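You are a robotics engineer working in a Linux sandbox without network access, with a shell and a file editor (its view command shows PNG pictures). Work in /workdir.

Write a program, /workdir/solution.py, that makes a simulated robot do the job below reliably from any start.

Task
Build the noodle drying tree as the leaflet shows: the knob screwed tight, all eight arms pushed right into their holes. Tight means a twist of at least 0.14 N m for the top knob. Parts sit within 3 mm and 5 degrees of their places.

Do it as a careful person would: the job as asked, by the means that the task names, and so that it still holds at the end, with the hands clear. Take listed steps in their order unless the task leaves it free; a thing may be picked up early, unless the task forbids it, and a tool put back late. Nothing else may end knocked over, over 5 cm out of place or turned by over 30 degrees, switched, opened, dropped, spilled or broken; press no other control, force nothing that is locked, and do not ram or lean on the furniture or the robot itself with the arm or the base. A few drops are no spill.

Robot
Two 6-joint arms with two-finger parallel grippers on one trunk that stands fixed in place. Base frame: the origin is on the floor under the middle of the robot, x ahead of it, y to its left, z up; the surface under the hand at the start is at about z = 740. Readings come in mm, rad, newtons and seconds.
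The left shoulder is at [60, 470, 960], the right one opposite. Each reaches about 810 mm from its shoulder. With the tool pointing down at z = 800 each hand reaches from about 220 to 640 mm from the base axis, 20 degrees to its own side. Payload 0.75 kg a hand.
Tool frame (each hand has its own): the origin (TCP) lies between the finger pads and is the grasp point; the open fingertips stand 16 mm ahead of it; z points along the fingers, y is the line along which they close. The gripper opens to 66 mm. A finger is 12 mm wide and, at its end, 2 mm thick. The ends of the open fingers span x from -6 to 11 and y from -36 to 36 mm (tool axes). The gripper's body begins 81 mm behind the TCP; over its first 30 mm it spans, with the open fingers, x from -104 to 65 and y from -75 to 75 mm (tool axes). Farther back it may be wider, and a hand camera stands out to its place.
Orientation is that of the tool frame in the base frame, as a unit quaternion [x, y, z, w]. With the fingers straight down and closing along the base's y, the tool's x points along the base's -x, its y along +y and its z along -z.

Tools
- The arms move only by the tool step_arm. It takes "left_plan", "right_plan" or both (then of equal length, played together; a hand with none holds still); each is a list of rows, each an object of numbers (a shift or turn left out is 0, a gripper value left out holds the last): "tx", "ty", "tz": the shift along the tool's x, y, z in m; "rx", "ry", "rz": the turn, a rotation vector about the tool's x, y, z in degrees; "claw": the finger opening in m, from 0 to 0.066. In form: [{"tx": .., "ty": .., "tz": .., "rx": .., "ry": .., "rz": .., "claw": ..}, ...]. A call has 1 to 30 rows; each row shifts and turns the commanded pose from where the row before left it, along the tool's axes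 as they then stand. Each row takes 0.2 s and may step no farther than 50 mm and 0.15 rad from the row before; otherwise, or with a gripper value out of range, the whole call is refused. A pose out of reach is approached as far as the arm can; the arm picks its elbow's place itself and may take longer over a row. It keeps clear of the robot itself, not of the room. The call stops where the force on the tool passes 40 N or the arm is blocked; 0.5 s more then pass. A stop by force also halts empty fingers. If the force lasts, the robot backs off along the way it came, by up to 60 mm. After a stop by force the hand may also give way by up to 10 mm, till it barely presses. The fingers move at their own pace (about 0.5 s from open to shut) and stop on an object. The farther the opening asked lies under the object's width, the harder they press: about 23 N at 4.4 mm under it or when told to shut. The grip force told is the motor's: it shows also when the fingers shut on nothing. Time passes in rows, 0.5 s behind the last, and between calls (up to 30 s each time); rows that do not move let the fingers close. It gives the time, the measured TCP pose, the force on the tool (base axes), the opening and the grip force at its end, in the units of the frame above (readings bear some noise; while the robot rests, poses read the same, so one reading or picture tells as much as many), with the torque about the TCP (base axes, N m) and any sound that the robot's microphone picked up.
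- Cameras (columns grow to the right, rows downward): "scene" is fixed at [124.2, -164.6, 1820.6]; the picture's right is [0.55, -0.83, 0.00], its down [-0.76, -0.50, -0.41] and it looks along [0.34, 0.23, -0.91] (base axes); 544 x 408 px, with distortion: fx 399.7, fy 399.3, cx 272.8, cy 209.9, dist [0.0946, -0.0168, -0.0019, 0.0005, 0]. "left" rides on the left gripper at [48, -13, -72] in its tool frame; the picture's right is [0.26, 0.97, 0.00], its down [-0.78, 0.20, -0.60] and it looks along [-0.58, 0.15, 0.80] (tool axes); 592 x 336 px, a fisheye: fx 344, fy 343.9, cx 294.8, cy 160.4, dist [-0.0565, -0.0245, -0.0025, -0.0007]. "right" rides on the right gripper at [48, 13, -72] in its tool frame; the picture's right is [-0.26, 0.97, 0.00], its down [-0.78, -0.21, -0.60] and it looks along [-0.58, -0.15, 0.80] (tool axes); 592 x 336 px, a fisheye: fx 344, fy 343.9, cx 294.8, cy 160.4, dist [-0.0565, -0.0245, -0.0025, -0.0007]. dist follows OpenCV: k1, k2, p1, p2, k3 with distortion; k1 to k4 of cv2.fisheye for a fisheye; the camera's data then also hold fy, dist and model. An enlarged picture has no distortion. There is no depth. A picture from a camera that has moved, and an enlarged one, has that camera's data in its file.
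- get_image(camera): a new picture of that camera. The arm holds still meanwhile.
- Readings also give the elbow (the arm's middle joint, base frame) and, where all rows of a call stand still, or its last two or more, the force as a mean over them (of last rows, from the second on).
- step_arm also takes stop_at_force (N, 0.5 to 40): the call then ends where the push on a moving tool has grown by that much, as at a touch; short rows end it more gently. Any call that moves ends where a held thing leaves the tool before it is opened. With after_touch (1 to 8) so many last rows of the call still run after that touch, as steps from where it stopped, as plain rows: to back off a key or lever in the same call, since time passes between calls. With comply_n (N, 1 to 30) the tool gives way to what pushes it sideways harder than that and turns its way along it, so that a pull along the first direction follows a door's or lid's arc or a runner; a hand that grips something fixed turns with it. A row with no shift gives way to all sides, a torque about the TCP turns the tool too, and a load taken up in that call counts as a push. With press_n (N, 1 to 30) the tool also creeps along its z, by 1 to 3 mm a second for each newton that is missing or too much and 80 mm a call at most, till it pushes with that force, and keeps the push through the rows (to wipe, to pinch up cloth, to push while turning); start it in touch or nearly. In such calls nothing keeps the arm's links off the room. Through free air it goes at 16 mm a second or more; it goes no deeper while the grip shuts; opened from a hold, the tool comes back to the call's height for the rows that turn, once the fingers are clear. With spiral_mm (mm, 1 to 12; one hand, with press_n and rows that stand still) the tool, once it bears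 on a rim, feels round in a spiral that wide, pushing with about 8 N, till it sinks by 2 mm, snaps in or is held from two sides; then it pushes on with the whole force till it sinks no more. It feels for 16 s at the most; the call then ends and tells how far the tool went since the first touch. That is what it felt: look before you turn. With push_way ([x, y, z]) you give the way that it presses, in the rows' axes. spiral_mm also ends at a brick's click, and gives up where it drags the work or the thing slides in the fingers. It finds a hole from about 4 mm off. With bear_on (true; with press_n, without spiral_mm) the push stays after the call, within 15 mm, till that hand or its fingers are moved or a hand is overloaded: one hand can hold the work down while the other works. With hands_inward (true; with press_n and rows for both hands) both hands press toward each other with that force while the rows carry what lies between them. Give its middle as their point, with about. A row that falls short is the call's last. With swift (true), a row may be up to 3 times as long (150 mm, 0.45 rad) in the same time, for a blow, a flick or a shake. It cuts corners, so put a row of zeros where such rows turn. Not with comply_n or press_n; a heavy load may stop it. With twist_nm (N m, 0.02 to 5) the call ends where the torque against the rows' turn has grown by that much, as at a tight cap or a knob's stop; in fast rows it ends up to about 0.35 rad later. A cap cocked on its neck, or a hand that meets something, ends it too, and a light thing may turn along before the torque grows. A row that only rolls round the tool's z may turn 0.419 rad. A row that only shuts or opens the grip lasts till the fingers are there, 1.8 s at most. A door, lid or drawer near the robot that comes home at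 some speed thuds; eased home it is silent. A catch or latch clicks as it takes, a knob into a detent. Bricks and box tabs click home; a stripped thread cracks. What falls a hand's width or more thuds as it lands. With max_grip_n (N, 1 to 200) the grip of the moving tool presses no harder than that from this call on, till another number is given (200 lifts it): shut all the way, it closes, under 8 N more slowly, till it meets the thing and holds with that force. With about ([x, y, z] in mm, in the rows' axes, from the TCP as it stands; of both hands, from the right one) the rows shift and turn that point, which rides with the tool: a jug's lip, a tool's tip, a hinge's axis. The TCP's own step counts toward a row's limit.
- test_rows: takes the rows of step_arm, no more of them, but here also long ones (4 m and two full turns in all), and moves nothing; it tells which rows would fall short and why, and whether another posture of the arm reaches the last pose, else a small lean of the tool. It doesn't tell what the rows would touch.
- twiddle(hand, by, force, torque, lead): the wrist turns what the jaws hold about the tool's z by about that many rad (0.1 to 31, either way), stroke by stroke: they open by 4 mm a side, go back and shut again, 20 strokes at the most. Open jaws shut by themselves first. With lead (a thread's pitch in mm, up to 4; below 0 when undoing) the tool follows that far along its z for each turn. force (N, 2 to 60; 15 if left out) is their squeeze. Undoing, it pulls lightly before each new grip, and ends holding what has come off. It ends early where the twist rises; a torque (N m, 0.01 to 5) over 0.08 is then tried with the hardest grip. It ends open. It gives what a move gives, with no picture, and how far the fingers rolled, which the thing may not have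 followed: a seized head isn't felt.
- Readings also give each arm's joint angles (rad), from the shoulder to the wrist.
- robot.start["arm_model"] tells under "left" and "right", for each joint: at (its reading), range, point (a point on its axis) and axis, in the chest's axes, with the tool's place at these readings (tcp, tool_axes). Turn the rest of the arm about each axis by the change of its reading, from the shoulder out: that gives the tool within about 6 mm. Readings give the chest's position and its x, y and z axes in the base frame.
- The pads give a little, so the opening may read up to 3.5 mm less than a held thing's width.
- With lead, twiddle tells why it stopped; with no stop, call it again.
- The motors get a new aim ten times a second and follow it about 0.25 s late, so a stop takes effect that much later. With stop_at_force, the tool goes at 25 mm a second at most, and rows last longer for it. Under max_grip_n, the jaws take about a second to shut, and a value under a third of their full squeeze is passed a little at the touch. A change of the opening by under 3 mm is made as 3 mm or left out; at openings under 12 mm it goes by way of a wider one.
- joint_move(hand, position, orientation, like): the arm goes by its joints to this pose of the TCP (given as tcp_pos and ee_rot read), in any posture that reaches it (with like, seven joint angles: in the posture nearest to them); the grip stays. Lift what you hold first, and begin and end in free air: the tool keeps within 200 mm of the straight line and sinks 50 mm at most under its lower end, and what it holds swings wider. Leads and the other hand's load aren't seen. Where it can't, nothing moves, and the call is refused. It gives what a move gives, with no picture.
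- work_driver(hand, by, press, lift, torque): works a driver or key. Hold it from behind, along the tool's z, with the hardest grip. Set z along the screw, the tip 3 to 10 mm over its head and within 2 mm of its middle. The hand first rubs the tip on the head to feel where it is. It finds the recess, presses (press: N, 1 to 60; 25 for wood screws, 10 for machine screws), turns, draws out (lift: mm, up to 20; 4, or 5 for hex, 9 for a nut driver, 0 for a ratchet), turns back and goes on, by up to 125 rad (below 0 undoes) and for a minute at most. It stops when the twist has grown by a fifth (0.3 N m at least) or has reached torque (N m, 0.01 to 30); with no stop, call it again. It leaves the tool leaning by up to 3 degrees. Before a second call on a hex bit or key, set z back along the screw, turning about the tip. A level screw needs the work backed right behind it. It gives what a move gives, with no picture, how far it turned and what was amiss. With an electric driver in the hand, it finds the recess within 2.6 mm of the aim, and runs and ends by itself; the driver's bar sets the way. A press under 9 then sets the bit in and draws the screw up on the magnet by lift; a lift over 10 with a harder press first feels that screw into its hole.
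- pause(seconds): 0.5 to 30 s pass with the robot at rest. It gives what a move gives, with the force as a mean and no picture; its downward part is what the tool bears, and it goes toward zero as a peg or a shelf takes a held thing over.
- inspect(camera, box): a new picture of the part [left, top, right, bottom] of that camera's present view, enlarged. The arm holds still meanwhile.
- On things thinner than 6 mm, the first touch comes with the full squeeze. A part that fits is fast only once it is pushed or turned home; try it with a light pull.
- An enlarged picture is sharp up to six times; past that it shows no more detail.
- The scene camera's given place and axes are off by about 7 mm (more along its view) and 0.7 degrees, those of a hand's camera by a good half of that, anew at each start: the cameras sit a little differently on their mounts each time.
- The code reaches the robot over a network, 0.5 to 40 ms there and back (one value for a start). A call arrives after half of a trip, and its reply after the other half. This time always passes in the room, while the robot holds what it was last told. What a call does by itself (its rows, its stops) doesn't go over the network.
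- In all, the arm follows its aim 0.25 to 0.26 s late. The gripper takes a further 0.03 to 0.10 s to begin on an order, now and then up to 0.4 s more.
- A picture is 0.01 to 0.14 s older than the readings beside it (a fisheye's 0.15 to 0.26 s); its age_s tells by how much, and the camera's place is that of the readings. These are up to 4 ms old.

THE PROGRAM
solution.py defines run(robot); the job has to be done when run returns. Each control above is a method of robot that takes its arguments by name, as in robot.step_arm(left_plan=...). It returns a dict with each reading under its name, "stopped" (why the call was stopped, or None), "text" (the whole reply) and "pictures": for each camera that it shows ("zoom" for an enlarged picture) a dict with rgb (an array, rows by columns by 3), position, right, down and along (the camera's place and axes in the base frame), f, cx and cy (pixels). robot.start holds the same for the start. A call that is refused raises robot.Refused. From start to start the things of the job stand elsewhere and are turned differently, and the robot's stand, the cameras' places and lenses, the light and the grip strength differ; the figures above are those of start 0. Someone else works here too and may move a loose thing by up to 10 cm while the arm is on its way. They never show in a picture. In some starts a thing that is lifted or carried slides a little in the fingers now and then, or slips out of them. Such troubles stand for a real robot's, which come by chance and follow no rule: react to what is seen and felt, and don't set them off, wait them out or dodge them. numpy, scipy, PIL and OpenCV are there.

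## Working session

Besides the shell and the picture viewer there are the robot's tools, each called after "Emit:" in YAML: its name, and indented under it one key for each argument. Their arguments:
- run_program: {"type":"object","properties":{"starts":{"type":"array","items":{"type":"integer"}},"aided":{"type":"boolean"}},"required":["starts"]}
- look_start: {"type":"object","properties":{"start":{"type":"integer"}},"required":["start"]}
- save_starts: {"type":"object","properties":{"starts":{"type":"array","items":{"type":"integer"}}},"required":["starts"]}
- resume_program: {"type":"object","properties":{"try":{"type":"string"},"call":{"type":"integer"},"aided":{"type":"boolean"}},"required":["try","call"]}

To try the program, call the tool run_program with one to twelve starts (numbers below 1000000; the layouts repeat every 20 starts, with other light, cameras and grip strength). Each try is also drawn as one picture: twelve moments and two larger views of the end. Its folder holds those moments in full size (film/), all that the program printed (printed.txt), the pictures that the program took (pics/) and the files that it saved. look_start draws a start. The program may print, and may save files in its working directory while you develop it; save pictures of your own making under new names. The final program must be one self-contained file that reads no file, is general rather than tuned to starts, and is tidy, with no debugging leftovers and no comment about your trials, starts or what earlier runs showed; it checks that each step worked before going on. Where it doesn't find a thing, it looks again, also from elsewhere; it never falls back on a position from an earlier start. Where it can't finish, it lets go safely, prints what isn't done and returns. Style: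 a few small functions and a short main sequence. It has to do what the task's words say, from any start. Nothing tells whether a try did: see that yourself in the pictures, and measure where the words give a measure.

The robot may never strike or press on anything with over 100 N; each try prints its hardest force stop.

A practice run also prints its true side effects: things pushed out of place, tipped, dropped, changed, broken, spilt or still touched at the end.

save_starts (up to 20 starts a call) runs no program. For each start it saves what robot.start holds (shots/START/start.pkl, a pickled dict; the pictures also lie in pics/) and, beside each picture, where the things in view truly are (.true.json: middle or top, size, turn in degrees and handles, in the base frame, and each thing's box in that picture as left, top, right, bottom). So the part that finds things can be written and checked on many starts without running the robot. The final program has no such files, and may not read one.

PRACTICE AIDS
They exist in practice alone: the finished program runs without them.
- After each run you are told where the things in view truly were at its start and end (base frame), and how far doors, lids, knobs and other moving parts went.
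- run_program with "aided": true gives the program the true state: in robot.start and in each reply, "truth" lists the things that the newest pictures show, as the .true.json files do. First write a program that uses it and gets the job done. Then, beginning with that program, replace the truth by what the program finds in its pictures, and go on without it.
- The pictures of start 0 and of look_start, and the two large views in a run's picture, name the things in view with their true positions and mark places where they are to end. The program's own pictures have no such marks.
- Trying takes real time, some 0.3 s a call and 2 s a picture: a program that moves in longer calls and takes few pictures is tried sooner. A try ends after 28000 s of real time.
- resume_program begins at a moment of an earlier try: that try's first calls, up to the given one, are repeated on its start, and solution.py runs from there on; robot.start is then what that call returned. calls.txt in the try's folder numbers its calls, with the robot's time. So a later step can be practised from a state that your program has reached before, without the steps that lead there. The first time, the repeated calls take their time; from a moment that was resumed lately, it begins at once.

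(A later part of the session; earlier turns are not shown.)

```bash
cd /workdir && wc -l src/* && cat src/40_arm.py src/50_workshop.py
```

```text
  246 src/10_geometry.py
  111 src/20_parts.py
  191 src/30_vision.py
  210 src/40_arm.py
  236 src/50_workshop.py
  209 src/55_search.py
   78 src/57_survey.py
  302 src/60_handle.py
  469 src/70_build.py
 2052 total

# ---------------------------------------------------------------- the arms

UPPER_ARM, FOREARM, HAND, ELBOW_BEND = 305.8, 300.0, 199.7, 0.1963
TOOL_AXES = turn([0, np.pi / 2, 0])
# How far a joint's command has to lead it against friction, for a falling and a rising angle.
LEAD = np.array([[-0.12, -1.8, -0.78, -0.1, -0.3, -0.15], [0.16, -0.2, -0.1, 0.15, 0.2, 0.15]]) * DEG
JITTER = np.array([0.05, 0.17, 0.12, 0.08, 0.08, 0.1]) * DEG
LEAST_MOVE = np.array([0.04, 0.04, 0.05, 0.15, 0.1, 0.2]) * DEG
ROW_KEYS = 'tx', 'ty', 'tz', 'rx', 'ry', 'rz'
OPEN = 66.0


def strain(q):
    """How awkward a posture is: near full stretch, near a straight wrist, or twisted."""
    return 0.15 / max(q[2] - 0.2, 0.01) + 0.15 / max(abs(q[4]) - 0.12, 0.01) + 0.15 * (q[3] ** 2 + 0.5 * q[5] ** 2)


class Arm:
    """One arm. Calibration sets the offsets of its joints, its shoulder's mount and its camera's."""

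    def __init__(self, robot, side, readings):
        self.robot, self.side, self.readings = robot, side, readings
        self.sign = 1 if side == 'left' else -1
        self.mirror = np.array([self.sign, 1, 1, self.sign, 1, self.sign])
        model = readings['arm_model'][side]
        self.used = [j for j, (low, high) in enumerate(model['range']) if high > low]
        self.limits = np.array(model['range'])[self.used].T
        self.shoulder = np.round(np.add(readings['chest position'], model['point'][1]))
        self.rest = np.array([-0.7 * self.sign, -0.5, 2.2, 0.0, 1.2, 0.0])
        self.offset, self.mount = np.zeros(6), pose(self.shoulder)
        self.picture = readings['pictures'][side]
        self.camera = self.told_camera = inv(self.told) @ Lens(self.picture).told
        self.forget_aim()

    def forget_aim(self):
        """After a stop, the robot goes on from where the arm stands."""
        self.extra_lead = np.zeros((2, 6))
        self.command = self.aim(self.q)

    def aim(self, q, ways=0):
        """The command that takes each joint to q as it falls (-1) or rises (1), or that holds it there (0)."""
        lead = LEAD * [1, 0.72 + np.sin(q[1] + ELBOW_BEND), 1, 1, 1, 1] + self.extra_lead
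        return q - self.offset + lead.mean(0) + ways * (lead[1] - lead[0]) / 2

    def reading(self, name):
        return np.array(self.readings[f'{self.side}_{name}'])

    def angles(self, told):
        """The motors' angles, refined by a told tool pose. The right arm's are mirrored."""
        read = self.reading('joint angles')[self.used] * self.mirror
        fine = min(self.postures(self.mount @ pose(-self.shoulder) @ told), key=lambda q: norm(q - read), default=read)
        return fine if norm(fine - read) < 0.1 else read

    @property
    def told(self):
        return pose(self.reading('tcp_pos'), Rotation.from_quat(self.reading('ee_rot')).as_matrix())

    @property
    def q(self):
        return self.angles(self.told) + self.offset

    @property
    def T(self):
        return self.forward(self.q)

    @property
    def gap(self):
        return float(self.reading('finger_gap'))

    def forearm(self, q):
        """The forearm's pose at the wrist, x along it."""
        waist, upper = yawed(-q[0]), q[1] + ELBOW_BEND
        axes = waist @ turn([0, q[1] + q[2] - np.pi / 2, 0])
        return self.mount @ pose(UPPER_ARM * waist @ [np.sin(upper), 0, np.cos(upper)] + FOREARM * axes[:, 0], axes)

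    def forward(self, q):
        wrist = turn([-q[3], 0, 0]) @ turn([0, q[4], 0]) @ turn([-q[5], 0, 0])
        return self.forearm(q) @ pose(HAND * wrist[:, 0], wrist @ TOOL_AXES)

    def postures(self, T):
        """The two postures that put the tool at T, or none."""
        w = (T[:3, 3] - HAND * T[:3, 2] - self.mount[:3, 3]) @ self.mount[:3, :3]
        span = norm(w)
        if not 120 < span < UPPER_ARM + FOREARM - 3:
            return []
        at_shoulder = np.arccos((UPPER_ARM ** 2 + span ** 2 - FOREARM ** 2) / (2 * UPPER_ARM * span))
        at_elbow = np.arccos((UPPER_ARM ** 2 + FOREARM ** 2 - span ** 2) / (2 * UPPER_ARM * FOREARM))
        q = [-bearing(w), np.arccos(w[2] / span) - at_shoulder - ELBOW_BEND, np.pi - at_elbow + ELBOW_BEND]
        M = self.forearm(q)[:3, :3].T @ T[:3, :3] @ TOOL_AXES.T
        return [np.array(q + [-np.arctan2(s * M[1, 0], -s * M[2, 0]), s * np.arccos(np.clip(M[0, 0], -1, 1)),
                              -np.arctan2(s * M[0, 1], s * M[0, 2])]) for s in (1, -1)]

    def solve(self, T, near=None):
        """The posture for T within the joints' ranges: the easiest one, or that nearest to near."""
        low, high = self.limits + self.offset + [[0.06], [-0.06]]
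        return min((q for q in self.postures(T) if np.all((q > low) & (q < high))),
                   key=lambda q: strain(q) if near is None else norm(q - near), default=None)

    def viewing(self, point, azimuth, dip, distance, roll):
        """The posture in which the camera looks at a point, in that azimuth and that steeply down."""
        along = yawed(azimuth) @ [np.cos(dip), 0, -np.sin(dip)]
        R = turn(roll * along) @ pointing(azimuth, np.pi / 2 - dip) @ aligning(self.camera[:3, 2], UP)
        return self.solve(pose(point - distance * along - R @ self.camera[:3, 3], R))

    def straight(self, q, T, step):
        """The postures on a straight line from posture q to the tool pose T, or None."""
        start, path = self.forward(q), [q]
        gap = gap_to(start, T)
        count = int(max(norm(gap[:3]), 300 * norm(gap[3:])) / step) + 1
        for k in range(1, count + 1):
            path.append(self.solve(nudged(start, gap * k / count), path[-1]))
            if path[-1] is None or abs(path[-1][4]) < 0.1 or np.abs(path[-1] - path[-2]).max() > 0.25 + step / 60:
                return None
        return path[1:]

    def body(self, q, gap):
        """The arm's shapes and their poses."""
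        T = self.forward(q)
        fingers = [(FINGERS[side], T @ pose([0, side * gap / 2, 0])) for side in (1, -1)]
        return fingers + [(PALM[self.side], T), (FOREARM_SHAPE, self.forearm(q))]

    def call(self, name, **options):
        try:
            reply = getattr(self.robot, name)(**options)
        except self.robot.Refused as refusal:
            self.forget_aim()
            raise Trouble(f'the {self.side} arm refused: {refusal}')
        self.readings.update(reply)
        return reply

    def rows_to(self, command):
        before, self.command = self.command, command
        for count in itertools.count(1):
            poses = [self.forward(before + (command - before) * k / count) for k in range(count + 1)]
            steps = [inv(A) @ B for A, B in zip(poses, poses[1:])]
            steps = np.array([np.r_[D[:3, 3] / 1000, turn_of(D[:3, :3]) / DEG] for D in steps])
            if norm(steps[:, :3]).max() < 0.049 and norm(steps[:, 3:]).max() < 8.4:
                return [dict(zip(ROW_KEYS, map(float, step))) for step in steps]

    def play(self, rows, **options):
        for k in range(0, len(rows), 30):
            reply = self.call('step_arm', **{f'{self.side}_plan': rows[k:k + 30]}, **options)
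            if reply['stopped'] or 'out of reach' in reply['text']:
                self.forget_aim()
                raise Trouble(f"the {self.side} arm fell short: {reply['stopped'] or 'out of reach'}")

    def swing(self, q):
        """Go by the joints. This gets past a straight wrist, and ends the drift that relative rows build up."""
        self.extra_lead, like = np.zeros((2, 6)), np.zeros(7)
        self.command = self.aim(q)
        T, like[self.used] = pose(self.shoulder) @ inv(self.mount) @ self.forward(self.command), self.command * self.mirror
        reply = self.call('joint_move', hand=self.side, position=T[:3, 3].tolist(), like=like.tolist(),
                          orientation=Rotation.from_matrix(T[:3, :3]).as_quat().tolist())
        if reply['stopped']:
            self.forget_aim()
            raise Trouble(f"the {self.side} arm fell short: {reply['stopped']}")

    def follow(self, path, learn=0.0):
        """Run through postures, leading each joint by its friction. In free air, learn that lead from the miss."""
        rows, start = [], self.q
        moving = np.abs(np.array(path) - start).max(0) > LEAST_MOVE
        for before, q in zip([start, *path], path):
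            ways = moving * np.sign(q - before)
            for p in [q] if rows else [before, q]:
                rows += self.rows_to(self.aim(p, ways))
        self.play(rows + [{}] * 2)
        self.extra_lead += learn * np.array([ways < 0, ways > 0]) * np.clip(path[-1] - self.q, -0.01, 0.01)

    def glide(self, T, step=12.0, learn=0.0):
        path = self.straight(self.q, T, step)
        if path is None:
            raise Trouble(f'out of reach for the {self.side} arm')
        self.follow(path, learn)

    def settle(self, T, tries=6, tip=np.eye(4), along=1.0):
        """Bring the tool to T by short moves. The miss counts at the tip, a pose in the tool's frame; along weighs its z.

        A stiff joint jumps as it starts, so it is held wherever the others can make up for it.
        """
        def miss(q):
            return gap_to(np.eye(4), inv(T @ tip) @ self.forward(q) @ tip) * [1, 1, along, 50, 50, 50]

        for k in range(tries):
            q, options = self.q, []
            J = np.transpose([miss(q + 1e-4 * step) - miss(q) for step in np.eye(6)]) / 1e-4
            for free in itertools.product([1], (0, 1), (0, 1), [1], [1], [1]):
                change = -np.linalg.solve((J * free).T @ (J * free) + 100 * np.eye(6), (J * free).T @ miss(q))
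                options.append((np.hypot(norm(miss(q + change)), np.linalg.norm(J * free * JITTER)), change))
            expected, change = min(options, key=lambda option: option[0])
            if norm(miss(q)) < expected + 0.1 * k:
                break
            self.follow([q + change * share for share in (0.5, 1)], 0.5)

    def relax(self):
        """Aim between the leads, where friction holds the arm still."""
        self.play(self.rows_to(self.aim(self.q)))

    def roll(self, to, step=0.4, **options):
        """Turn the last joint alone. Returns why it was stopped, if it was."""
        count = int(abs(to - self.command[5]) / step) + 1
        rows = [{'rz': float((self.command[5] - to) / count / DEG)}] * count
        stopped = self.call('step_arm', **{f'{self.side}_plan': rows}, **options)['stopped']
        self.command = np.r_[self.command[:5], to]
        if stopped:
            self.forget_aim()
        return stopped

    def set_gap(self, gap):
        self.play([{'claw': float(np.clip(gap, 0, OPEN)) / 1000}, {}])

# ---------------------------------------------------------------- the workshop

TUCKED = -0.35, 1.5
HOLDING = np.array([0.0, -0.2, 1.85, 0.0, 1.3, 0.0])
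# Shifts of the tool: up, toward the shoulder, back along the fingers and to the side.
WAYS_OUT = np.array([(70, 0, 0, 0), (0, 0, 70, 0), (150, 40, 0, 0), (60, 0, 120, 0), (230, 100, 0, 0), (100, 180, 0, 0),
                     (50, 20, 0, 120), (50, 20, 0, -120), (200, 150, 0, 130), (200, 150, 0, -130)])


def spread(mm, degrees):
    """Spreads for a pose; each may be one number or three, in base axes."""
    return np.r_[np.broadcast_to(mm, 3), np.broadcast_to(degrees, 3) * DEG] + 1e-6


class Room:
    """What one arm and its load have to keep clear of as things stand now, or with the other arm in the posture beside."""

    def __init__(self, shop, arm, without=(), beside=None):
        self.arm, partner = arm, shop.partner(arm)
        self.floor = min([TABLE] + [t.corners[:, 2].min() for t in without])
        self.load = [(t.shape, inv(arm.T) @ t.T) for t in shop.things if t.rides_on(arm)]
        standing = [(t.shape, t.T) for t in shop.things if not t.rides_on(arm) and t not in without] + shop.keep_out
        self.large = [(shape, inv(T)) for shape, T in standing if shape.solids[0].radius > 100]
        self.points = np.vstack([apply(T, shape.skin) for shape, T in standing] + [np.zeros((1, 3))])
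        body = partner.body(partner.q, partner.gap) if beside is None else partner.body(beside, 0)
        self.partner = np.vstack([apply(T, shape.skin) for shape, T in body])

    def make_way(self, shift):
        """Leave the other arm room to make that shift."""
        self.partner = np.r_[self.partner, self.partner + shift]

    def clearance(self, q, gap, loaded=False):
        least, tool = 100.0, self.arm.forward(q)
        for shape, T in self.arm.body(q, gap) + [(shape, tool @ grip) for shape, grip in self.load if loaded]:
            corners, back = apply(T, shape.corners), inv(T)
            least = min(least, corners[:, 2].min() - self.floor, shape.distance(apply(back, self.points)),
                        shape.distance(apply(back, self.partner)) - 10,
                        *(large.distance(apply(N, corners)) for large, N in self.large))
        return least

    def ways_out(self, q):
        """Postures to pass on leaving q: raised, drawn in, backed off, to the side, or with the arm tucked up."""
        T = self.arm.forward(q)
        inward = unit((self.arm.shoulder - T[:3, 3]) * [1, 1, 0])
        ways = np.array([UP, inward, -T[:3, 2], np.cross(UP, inward)])
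        found = [self.arm.solve(pose(shift @ ways) @ T, q) for shift in WAYS_OUT]
        found = [p for p in found if p is not None]
        return found + [np.r_[q[0] + swing, TUCKED, q[3:]] for swing in (0, -0.4, 0.4)]

    def route(self, goal, gap, margin=25):
        """Postures between which the arm can swing to the goal, by the shortest free way; or None."""
        arm = self.arm
        nodes = [goal, arm.q, *self.ways_out(goal), *self.ways_out(arm.q)]
        room = cache(lambda k: self.clearance(nodes[k], gap, True))

        def is_free(a, b):
            steps = between(arm, nodes[a], nodes[b], 20)
            return (b == 1 or room(b) > 0.8 * margin) and all(
                self.clearance(steps[k], gap, True) > min(margin, room(a) - 2 + 3 * k, room(b) - 2 + 3 * (len(steps) - 1 - k))
                for k in sorted(range(len(steps)), key=lambda k: k % 5))

        ways, left = [(0, 0, [0])], set(range(len(nodes)))
        while ways:
            _, length, way = heapq.heappop(ways)
            if way[-1] in left and (len(way) == 1 or is_free(*way[-2:])):
                if way[-1] == 1:
                    return [nodes[k] for k in way[::-1]]
                left.remove(way[-1])
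                for k in left:
                    further = length + 0.3 + norm(nodes[k] - nodes[way[-1]])
                    heapq.heappush(ways, (further + norm(nodes[k] - nodes[1]), further, way + [k]))
        return None


def between(arm, a, b, step):
    """Postures from a to b, about step apart at the tool."""
    ways = [gap_to(arm.forward(a + (b - a) * s), arm.forward(a + (b - a) * (s + 0.25))) for s in (0, 0.25, 0.5, 0.75)]
    length = max(sum(max(norm(way[:3]), 250 * norm(way[3:])) for way in ways), 150 * np.abs(b - a).max())
    count = int(np.ceil(length / step - 0.01))
    return [a + (b - a) * (k + 1) / count for k in range(count)]


def hidden_share(screens, eye, points):
    return np.any([solid.hides(apply(inv(T), eye), apply(inv(T), points)) for shape, T in screens for solid in shape.solids], 0).mean()


def placed(view):
    """A hand's view, placed by its arm's calibration."""
    q = view.angles + view.arm.offset
    view.T = view.arm.forward(q) @ view.arm.camera
    view.screens = [(shape, inv(view.T) @ T) for shape, T in view.arm.body(q, view.gap)[:2] + view.beside]
    return view


class Workshop:
    """The two arms and what is known of the things on the table."""

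    def __init__(self, robot):
        self.robot, readings = robot, dict(robot.start)
        self.left, self.right = Arm(robot, 'left', readings), Arm(robot, 'right', readings)
        self.things, self.keep_out, self.table_edge = [], [], 0.0
        self.last_seen, self.ruled_out = [], {}

    def partner(self, arm):
        return self.right if arm is self.left else self.left

    def nearest_first(self, point):
        return sorted((self.left, self.right), key=lambda arm: norm(arm.shoulder - point))

    def all(self, kind):
        return [thing for thing in self.things if thing.kind == kind]

    def __getitem__(self, kind):
        return self.all(kind)[0]

    def loose(self):
        return [thing for thing in self.things if thing.carrier is None]

    def load(self, arm):
        return next((thing for thing in self.things if thing.carrier is arm), None)

    def lose(self, part):
        self.things.remove(part)
        self.last_seen = [part.at]

    def room_at(self, points, things, overhang=0):
        """How far points on the table are from its near edge, from the zones to keep out of and from these things."""
        shapes = [(thing.shape, thing.T) for thing in things] + self.keep_out
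        sides = [ConvexHull(apply(T, shape.corners)[:, :2]).equations for shape, T in shapes]
        return np.min([points[..., 0] + overhang - self.table_edge] + [(points[..., :2] @ s[:, :2].T + s[:, 2]).max(-1) for s in sides], 0)

    def park(self, arm):
        """Put an arm out of the way; one that holds a part stays over the table."""
        rest = HOLDING if self.load(arm) else arm.rest
        if np.abs(arm.q - rest).max() > 0.2:
            self.travel(arm, rest)

    def travel(self, arm, goal):
        """Swing the arm to a posture by a free way."""
        room = Room(self, arm)
        route = room.route(goal, arm.gap) or room.route(goal, arm.gap, 12) or room.route(goal, arm.gap, 3)
        if route is None:
            raise Trouble(f'no free way for the {arm.side} arm')
        arm.swing(arm.q)
        steps = [q for a, b in zip(route, route[1:]) for q in between(arm, a, b, 6)]
        for straight_wrist, stretch in itertools.groupby(steps, key=lambda q: abs(q[4]) < 0.16):
            stretch = list(stretch)
            if straight_wrist:
                arm.swing(stretch[-1])
            else:
                eased = 0.5 - 0.5 * np.cos(np.linspace(0, np.pi, len(stretch) // 4 + 3)[1:])
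                arm.follow([stretch[k] for k in np.round(eased * (len(stretch) - 1)).astype(int)])

    def look(self, arm, points=None):
        """A view from the arm's camera, enlarged around the points if there are any."""
        arm.call('pause', seconds=0.5)
        if points is None:
            picture = self.robot.get_image(camera=arm.side)['pictures'][arm.side]
        else:
            window = Lens(arm.picture).window(apply(inv(arm.T @ arm.camera), points))
            picture = self.robot.inspect(camera=arm.side, box=window)['pictures']['zoom']
        view = View(picture)
        view.arm, view.points, view.angles, view.gap = arm, points, arm.angles(view.told @ inv(arm.told_camera)), arm.gap
        view.poses = {thing: thing.T @ inv(thing.place) for thing in self.things}
        partner = self.partner(arm)
        view.beside = partner.body(partner.q, partner.gap)
        return placed(view)

    def refine(self, views, loose, shaky=(), reach=6.0):
        """Fit the poses of the loose things {thing: spread}, carriers first, and of the shaky views' cameras.

        Returns, for each thing, the share of its outline that found an edge.
        """
        things, shaky = list(loose), list(shaky)
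        poses = [thing.T for thing in things]
        then = [[view.poses[t] @ t.place if isinstance(t.carrier, Arm) else t.T for t in things] for view in views]
        hidden = [(t.shape, t.T) for t in self.things if t not in loose]

        def moved(stood, x):
            shifts = {}
            for thing, T, dx in zip(things, stood, x.reshape(-1, 6)):
                shifts[thing] = shifts.get(thing.carrier, np.eye(4)) @ nudged(T @ thing.pivot, dx) @ inv(T @ thing.pivot)
            return [shifts[thing] @ T for thing, T in zip(things, stood)]

        def model(x):
            sway = dict(zip(shaky, x.reshape(-1, 6)[len(things):]))
            cameras = [inv(nudged(view.T, sway[view]) if view in sway else view.T) for view in views]
            return [camera @ T for camera, stood in zip(cameras, then) for T in moved(stood, x)]

        spreads = np.concatenate([*loose.values()] + [spread(1.5, 0.3)] * len(shaky))
        x = None
        for grain, reaches in (reach / 10, (10, 7, 5)), (reach / 25, (7, 4)), (reach / 60, (5, 3, 2.5)):
            coarse = [v.shrunk(grain * v.f[0] / max(min(norm(gap_to(v.T, T)[:3]) for T in poses), 80), hidden) for v in views]
            x, found, count = fit([(v, t.shape) for v in coarse for t in things], model, spreads, reaches, x)
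        for thing, T in zip(things, moved(poses, x)):
            thing.T = T
        for view, dx in zip(shaky, x.reshape(-1, 6)[len(things):]):
            view.T = nudged(view.T, dx)
        found, count = (a.reshape(len(views), -1).sum(0) for a in (found * count, count))
        return dict(zip(things, found / (count + 10)))

    def watch(self, arm, points, azimuth, dip, distance, subjects=(), unlike=()):
        """Bring the arm's camera to look at some points, as nearly as it can in that azimuth and that steeply down.

        The azimuth counts from the shoulder's bearing, inward. The direction differs from those of the views unlike.
        The other hand is left room to go on with a part that it holds.
        """
        partner, room, options = self.partner(arm), Room(self, arm), []
        point, gap = np.mean(points, 0), arm.gap if self.load(arm) else OPEN
        if held := self.load(partner):
            room.make_way(-40 * held.axis)
            room.make_way(retreat(partner, held))
        for aside, steeper, farther, roll in itertools.product(range(-75, 76, 15), (0, -10, -22, -35, 12, 25), (0, 50, 110), (0, 30, -30)):
            heading = bearing(point - arm.shoulder) - arm.sign * (azimuth + aside) * DEG
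            q = arm.viewing(point, heading, (dip + steeper) * DEG, distance + farther, roll * DEG)
            if q is not None and abs(q[4]) > 0.2 and dip + steeper > -8:
                options.append((0.5 * strain(q) + abs(aside) / 20 + abs(steeper) / 15 + farther / 70 + abs(roll) / 80, q))
        screens = partner.body(partner.q, partner.gap) + [(t.shape, t.T) for t in self.things if t not in subjects]
        spots = [[p for p in around(middle, 14) if all(shape.distance(apply(inv(T), [p])) > 1 for shape, T in screens)]
                 or [middle + 14 * UP] for middle in points]
        postures = [q for _, q in sorted(options, key=lambda option: option[0])]

        @cache
        def flaws(k):
            eye = (arm.forward(postures[k]) @ arm.camera)[:3, 3]
            alike = max([abs(unit(eye - point) @ unit(view.T[:3, 3] - point)) - 0.68 for view in unlike] + [0])
            hidden = max(hidden_share(screens + arm.body(postures[k], OPEN)[:2], eye, group) for group in spots)
            return int((hidden + 4 * alike) / 0.34)

        free = (q for grade in range(3) for k, q in enumerate(postures) if flaws(k) == grade and room.clearance(q, gap, True) > 20)
        for q in itertools.islice(free, 12):
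            if room.route(q, arm.gap, 12):
                self.travel(arm, q)
                return arm.set_gap(gap) if gap - arm.gap > 3 else None
        raise Trouble(f'no place for the {arm.side} camera')
```

```bash
cd /workdir && cat src/60_handle.py
```

```text
# ---------------------------------------------------------------- taking and carrying

# Per part, in the order of preference: the hand's leans from the part's axis in degrees (below zero with the
# camera toward the part's top), the heights on that axis to grip at, and how far toward the fingertips it lies.
GRIPS = {
    'post': ((68, 76, 84), (-46, -30, -10, 20, 42, 82), (0, 8, 12)),
    'long sleeve': ((55, 65, 75), (20, 32), (0, 6)),
    'dark hub': ((42, 48, 30), (5, 7, 9), (2, 6)),
    'short sleeve': ((45, 55, 65), (4, 10), (0, 6)),
    'red hub': ((25, 35, 15, 45), (4, 6, 8), (2, 6)),
    'washer': ((20, 30, 10, 38), (1.5, 3, 4, 5), (11.5,)),
    'knob': ((0,), (2, 5), (8,)),
    'dowel': ((-60, 60, -75, 75, 90, -90), (20, 0, 35, 50), (7, 11, 13.5)),
}
PASSING_GRIPS = dict(GRIPS, knob=((48, 35, 60, 135), (0, 2), (8, 11)), dowel=((55, -55, 62, -62, 70, -70, 85, -85), (28, 20), (7, 11, 13.5)))
SECOND_GRIPS = dict(GRIPS, dowel=((60, -60, 45, -45, 75, -75, 30, 82, -82, 90, -90), (35, 20, 50, 61), (7, 11)))
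DRAGGING_GRIPS = (68, 62, 76), (-46, -38), (0, 8)
WIDTHS = {'post': 14, 'long sleeve': 32, 'short sleeve': 32, 'dark hub': 60, 'red hub': 60, 'washer': 40, 'knob': 30, 'dowel': 9}
RELEASE = {kind: width + 12 for kind, width in WIDTHS.items()} | {'dowel': 36}
RETREAT = dict.fromkeys(WIDTHS, 45) | {'knob': 24}


class Seat:
    """A part's place on its anchor, or in the room. It may go there turned by any multiple of pitch degrees.

    It comes along -z: it is measured at the height hover, and enters its seat at the height entry.
    """

    def __init__(self, kind, anchor, place, entry, hover, pitch, lying=False):
        self.kind, self.anchor, self.place, self.lying = kind, anchor, place, lying
        self.entry, self.hover, self.pitch = entry, hover, pitch
        turns = [yawed(angle * DEG) for angle in range(0, 360, pitch)]
        self.spins = [a @ LYING @ b for a in turns for b in turns] if lying else turns
        self.spin, self.fastened = self.spins[0], kind != 'knob'

    @property
    def T(self):
        return self.anchor.T @ self.place if self.anchor else self.place

    def above(self, height):
        return self.T @ pose([0, 0, height], self.spin)

    def tool(self, part, height):
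        return self.above(height) @ inv(part.place)

    def close_in(self, part, height, tries):
        """Settle a held part at that height, with its leading end in line."""
        part.carrier.settle(self.tool(part, height), tries, backed(part.place, half_length(part.kind)), 0.4)

    def height(self, part):
        return (inv(self.T) @ part.T)[2, 3]

    def engages(self, part):
        """Whether the part is in line with the seat, and no higher than where it hovers."""
        offset = inv(self.T) @ part.T
        return norm(offset[:2, 3]) < 12 and -8 < offset[2, 3] < self.hover + 8 and offset[2, 2] > 0.95

    def take_spin_of(self, part):
        self.spin = max(self.spins, key=lambda spin: np.sum(self.T[:3, :3] @ spin * part.T[:3, :3]))

    def rest_of_way(self, part):
        """This seat for a part that engages it already, and keeps its spin."""
        self.take_spin_of(part)
        return Seat(self.kind, self.anchor, self.place @ pose(R=self.spin), self.entry, self.height(part), 360)

    def postures(self, arm, grip):
        """The costs, spins and hovering postures with which a part in that grip can be seated, best first."""
        options, spin = [], self.spin
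        for self.spin in self.spins:
            high = arm.solve(self.above(self.hover + 4) @ grip)
            low = None if high is None else arm.solve(self.above(0) @ grip)
            if low is not None:
                upward = max((self.above(0) @ grip)[2, 2] + 0.3, 0)
                options.append((strain(high) + strain(low) + 2 * np.abs(high - low).max() + 3 * upward, self.spin, high))
        self.spin = spin
        return sorted(options, key=lambda option: option[0])

    def choose(self, room, grip):
        """Settle on the best spin for which the hand's way is free; returns the hovering posture or None."""
        for _, self.spin, q in self.postures(room.arm, grip)[:16]:
            down = room.arm.straight(q, self.above(0) @ grip, 25)
            back = down and room.arm.straight(down[-1], backed(self.above(0) @ grip, RETREAT[self.kind]), 25)
            if back and all(room.clearance(p, RELEASE[self.kind]) > 1 for p in [q] + down + back):
                return q
        return None


def on_knob(shop, arm, lean, aside):
    """The tool's pose with shut fingertips on top of the knob; its lean, and its turn from the shoulder's bearing, in degrees."""
    top = apply(shop['knob'].T, half_length('knob') * UP)
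    R = pointing(bearing(top - arm.shoulder) + aside * DEG, lean * DEG)
    return pose(top - R @ FINGERTIP, R)


def standing_by(shop, arm, seat):
    """The posture of the arm that does not seat the part. For a dowel, it needs room to steady the tree."""
    return arm.solve(on_knob(shop, arm, 55, 0)) if seat.kind == 'dowel' and seat.anchor else arm.rest


def run_up(part):
    """From how far the hand comes up to a part. There is little reach to spare over the stud."""
    return 27 if part.kind == 'knob' and part.entered else 55


def plan_grasp(shop, arm, part, seat, grips, shifts=()):
    """The best free grasp that also reaches the seat: the tool's pose in the part's frame, and the opening.

    The other hand makes these shifts from where it is; with none, it goes out of the way.
    """
    options, seating = [], {}
    for (i, lean), (j, height), (k, depth) in itertools.product(*map(enumerate, grips)):
        for azimuth in range(0, 360, 90 if part.kind == 'post' else 15):
            grip = pose([0, 0, height], pointing(azimuth * DEG, lean * DEG)) @ pose([-4.5 * (lean != 0), 0, -depth])
            key = i, j, k, azimuth % seat.pitch
            for side in (np.eye(4), FLIP)[:1 if part.kind in ('post', 'knob') or seat.engages(part) else 2]:
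                T = part.T @ side @ grip
                q = arm.solve(T) if T[2, 2] < -0.15 else None
                if q is not None:
                    if key not in seating:
                        seating[key] = min([option[0] for option in seat.postures(arm, grip)] + [np.inf])
                    options.append((strain(q) + seating[key] / 2 + 0.2 * (i + j + k) + 3 * abs(T[2, 1]), key, grip, side, q))
    partner = shop.partner(arm)
    room, later = (Room(shop, arm, [part], q) for q in (None if shifts else partner.rest, standing_by(shop, partner, seat)))
    for shift in shifts:
        room.make_way(shift)
    blocked, routes = set(), 5
    for cost, key, grip, side, q in sorted(options, key=lambda option: option[0])[:400]:
        for opening in np.minimum(WIDTHS[part.kind] + np.array([16, 9]), OPEN):
            if cost < np.inf and routes and key not in blocked and room.clearance(q, opening) > 1.5:
                path = arm.straight(q, backed(part.T @ side @ grip, run_up(part)), 14)
                if not path or any(room.clearance(p, opening) < 3 for p in path):
                    continue
                if seat.choose(later, grip) is None:
                    blocked.add(key)
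                elif room.route(path[-1], opening, 12):
                    part.T = part.T @ side
                    return grip, opening
                else:
                    routes -= 1
                break
    return None


def holds(arm, part):
    return abs(arm.gap + 1.5 - WIDTHS[part.kind]) < 3.5


def come_up(shop, arm, part, grip, opening):
    """Bring the open hand to just before a part. Returns its view from there."""
    arm.set_gap(opening)
    shop.travel(arm, arm.solve(backed(part.T @ grip, run_up(part)), arm.solve(part.T @ grip)))
    return shop.look(arm, np.vstack([part.corners, around(part.at, 40)]))


def close_on(arm, part, grip):
    T = part.T @ grip
    arm.glide(backed(T, 26))
    arm.settle(backed(T, 26), 3, along=0.4)
    arm.glide(backed(T, 3), 6)
    arm.settle(T)
    arm.set_gap(0)
    if not holds(arm, part):
        let_go(arm, part)
        raise Trouble(f'the fingers did not close on the {part.kind}')
    part.ride_on(arm)
    part.place[1, 3], part.attempts = 0, 0


def take(shop, arm, part, grip, opening):
    """Close the hand on a part, after a last look from just before it."""
    planned = part.at
    if not confirm(shop, [come_up(shop, arm, part, grip, opening)], part, SEEN, 8):
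        raise Trouble(f'the {part.kind} is no longer where it was')
    if norm(part.at - planned) > 7:
        raise Trouble(f'the {part.kind} has moved')
    close_on(arm, part, grip)


def retreat(arm, part):
    return -RETREAT[part.kind] * arm.T[:3, 2]


def let_go(arm, part):
    arm.relax()
    arm.set_gap(RELEASE[part.kind])
    arm.glide(pose(retreat(arm, part)) @ arm.T, 8)


def carry(shop, arm, part, seat):
    """Bring a held part to hover over its seat. Returns whether the arm reaches it."""
    q = seat.choose(Room(shop, arm, beside=standing_by(shop, shop.partner(arm), seat)), inv(part.place))
    if q is not None:
        shop.park(shop.partner(arm))
        shop.travel(arm, q)
        arm.glide(seat.tool(part, seat.hover), 2)
    return q is not None


def places_to_put_down(shop, arm, kind, taker, avoid=()):
    """Seats on the bare table within the arm's reach, the handiest for the taker first."""
    points = np.array([(x, y, TABLE) for x in range(260, 700, 30) for y in range(-500, 560, 30)])
    standing = [thing for thing in shop.things if not isinstance(thing.carrier, Arm)]
    room = shop.room_at(points, [*standing, *avoid]) - SHAPES[kind].solids[0].radius
    cost = np.maximum(level_span(points, taker.shoulder), 480) - 2 * np.minimum(room, 30)
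    best = [points[k] for k in np.argsort(cost) if room[k] > 12 and level_span(points[k], arm.shoulder) < 680][:24:2]
    upright = [Seat(kind, None, pose(point + half_length(kind) * UP), 0, 25, 15) for point in best]
    lying = [Seat(kind, None, pose(point + (WIDTHS[kind] / 2 + drop) * UP), 0, 25, 45, lying=True) for drop in (0, 8, 16) for point in best]
    return lying if kind in ('post', 'dowel') else upright + lying * (kind == 'knob')


def ways_back(part):
    """The seat of a post or a dowel where it was taken from, if it is one."""
    if part.kind in ('post', 'dowel') and part.taken_from is not None:
        seat = Seat(part.kind, None, lifted(part.taken_from, 1.5), 0, 25, 90 if part.kind == 'post' else 15, lying=True)
        seat.spins = [spin for spin in seat.spins if abs(spin[0, 2]) > 0.99]
        yield seat


def meeting_places(shop, giver):
    """Seats in the air over the tree, where a dowel lies across between the arms."""
    return [Seat('dowel', None, pose([shop['post'].at[0] + x, 0, z], turn([side * giver.sign * np.pi / 2, 0, 0])), 0, 0, 15)
            for side in (-1, 1) for x, z in ((110, 1030), (40, 1060), (-30, 1080))]


def stopovers(shop, arm, seat):
    """Where an arm can leave a part that it cannot bring to its seat, so that it can be taken on from there."""
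    if seat.kind == 'dowel':
        yield from meeting_places(shop, arm)
        return
    if seat.kind == 'knob':
        yield seat
    taker = shop.nearest_first(seat.T[:3, 3])[0]
    for place in places_to_put_down(shop, arm, seat.kind, taker):
        if place.lying or plan_grasp(shop, taker, Thing(seat.kind, place.T), seat, GRIPS[seat.kind]):
            yield place


def choose_hand(shop, part, ways):
    """The arm, grip and opening for the first of the ways (arm, seat, grips) that is open. The other arm makes way."""
    for arm, seat, grips in ways:
        if grasp := plan_grasp(shop, arm, part, seat, grips):
            shop.park(shop.partner(arm))
            return arm, *grasp
    raise Trouble(f'no hand can take the {part.kind}')


def pick(shop, part, ways, lift=50):
    arm, grip, opening = choose_hand(shop, part, ways)
    take(shop, arm, part, grip, opening)
    if lift:
        part.taken_from = pose(part.at, yawed(bearing(part.axis)))
        arm.glide(lifted(arm.T, lift))
    return arm


def ways_to_go_on(shop, part, seat):
    return ((arm, seat.rest_of_way(part), SECOND_GRIPS[part.kind]) for arm in shop.nearest_first(part.at))


def fetch(shop, part, seat):
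    """Take a part so that it can go to its seat, or else so that it can be passed on."""
    arms = shop.nearest_first(part.at)
    part.attempts += 1
    if seat.engages(part):
        return pick(shop, part, ways_to_go_on(shop, part, seat), lift=0)
    direct = ((arm, seat, GRIPS[part.kind]) for arm in arms)
    passing = ((arm, stop, PASSING_GRIPS[part.kind]) for arm in arms for stop in stopovers(shop, arm, seat))
    return pick(shop, part, itertools.chain(direct, passing))


def put_down(shop, arm, part, seats):
    for seat in seats:
        if carry(shop, arm, part, seat):
            arm.glide(seat.tool(part, 6), 4)
            for height in 2, -1.5:
                arm.settle(seat.tool(part, height), 1)
            part.ride_on(None)
            part.sure = False
            return let_go(arm, part)
    raise Trouble(f'no place to put the {part.kind} down')


def set_aside(shop, part, avoid=()):
    """Put a part back, or down on the bare table, clear of the things to avoid."""
    def places(arm):
        return places_to_put_down(shop, arm, part.kind, arm, avoid)

    if not isinstance(part.carrier, Arm):
        pick(shop, part, ((arm, place, PASSING_GRIPS[part.kind]) for arm in shop.nearest_first(part.at) for place in places(arm)))
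    put_down(shop, part.carrier, part, [*ways_back(part), *places(part.carrier)])


def hand_over(shop, giver, part, seat):
    taker = shop.partner(giver)
    for meeting in meeting_places(shop, giver):
        if carry(shop, giver, part, meeting) and (grasp := plan_grasp(shop, taker, part, seat, GRIPS[part.kind], [retreat(giver, part)])):
            giver.relax()
            take(shop, taker, part, *grasp)
            return let_go(giver, part)
    raise Trouble(f'the {part.kind} cannot change hands')
```

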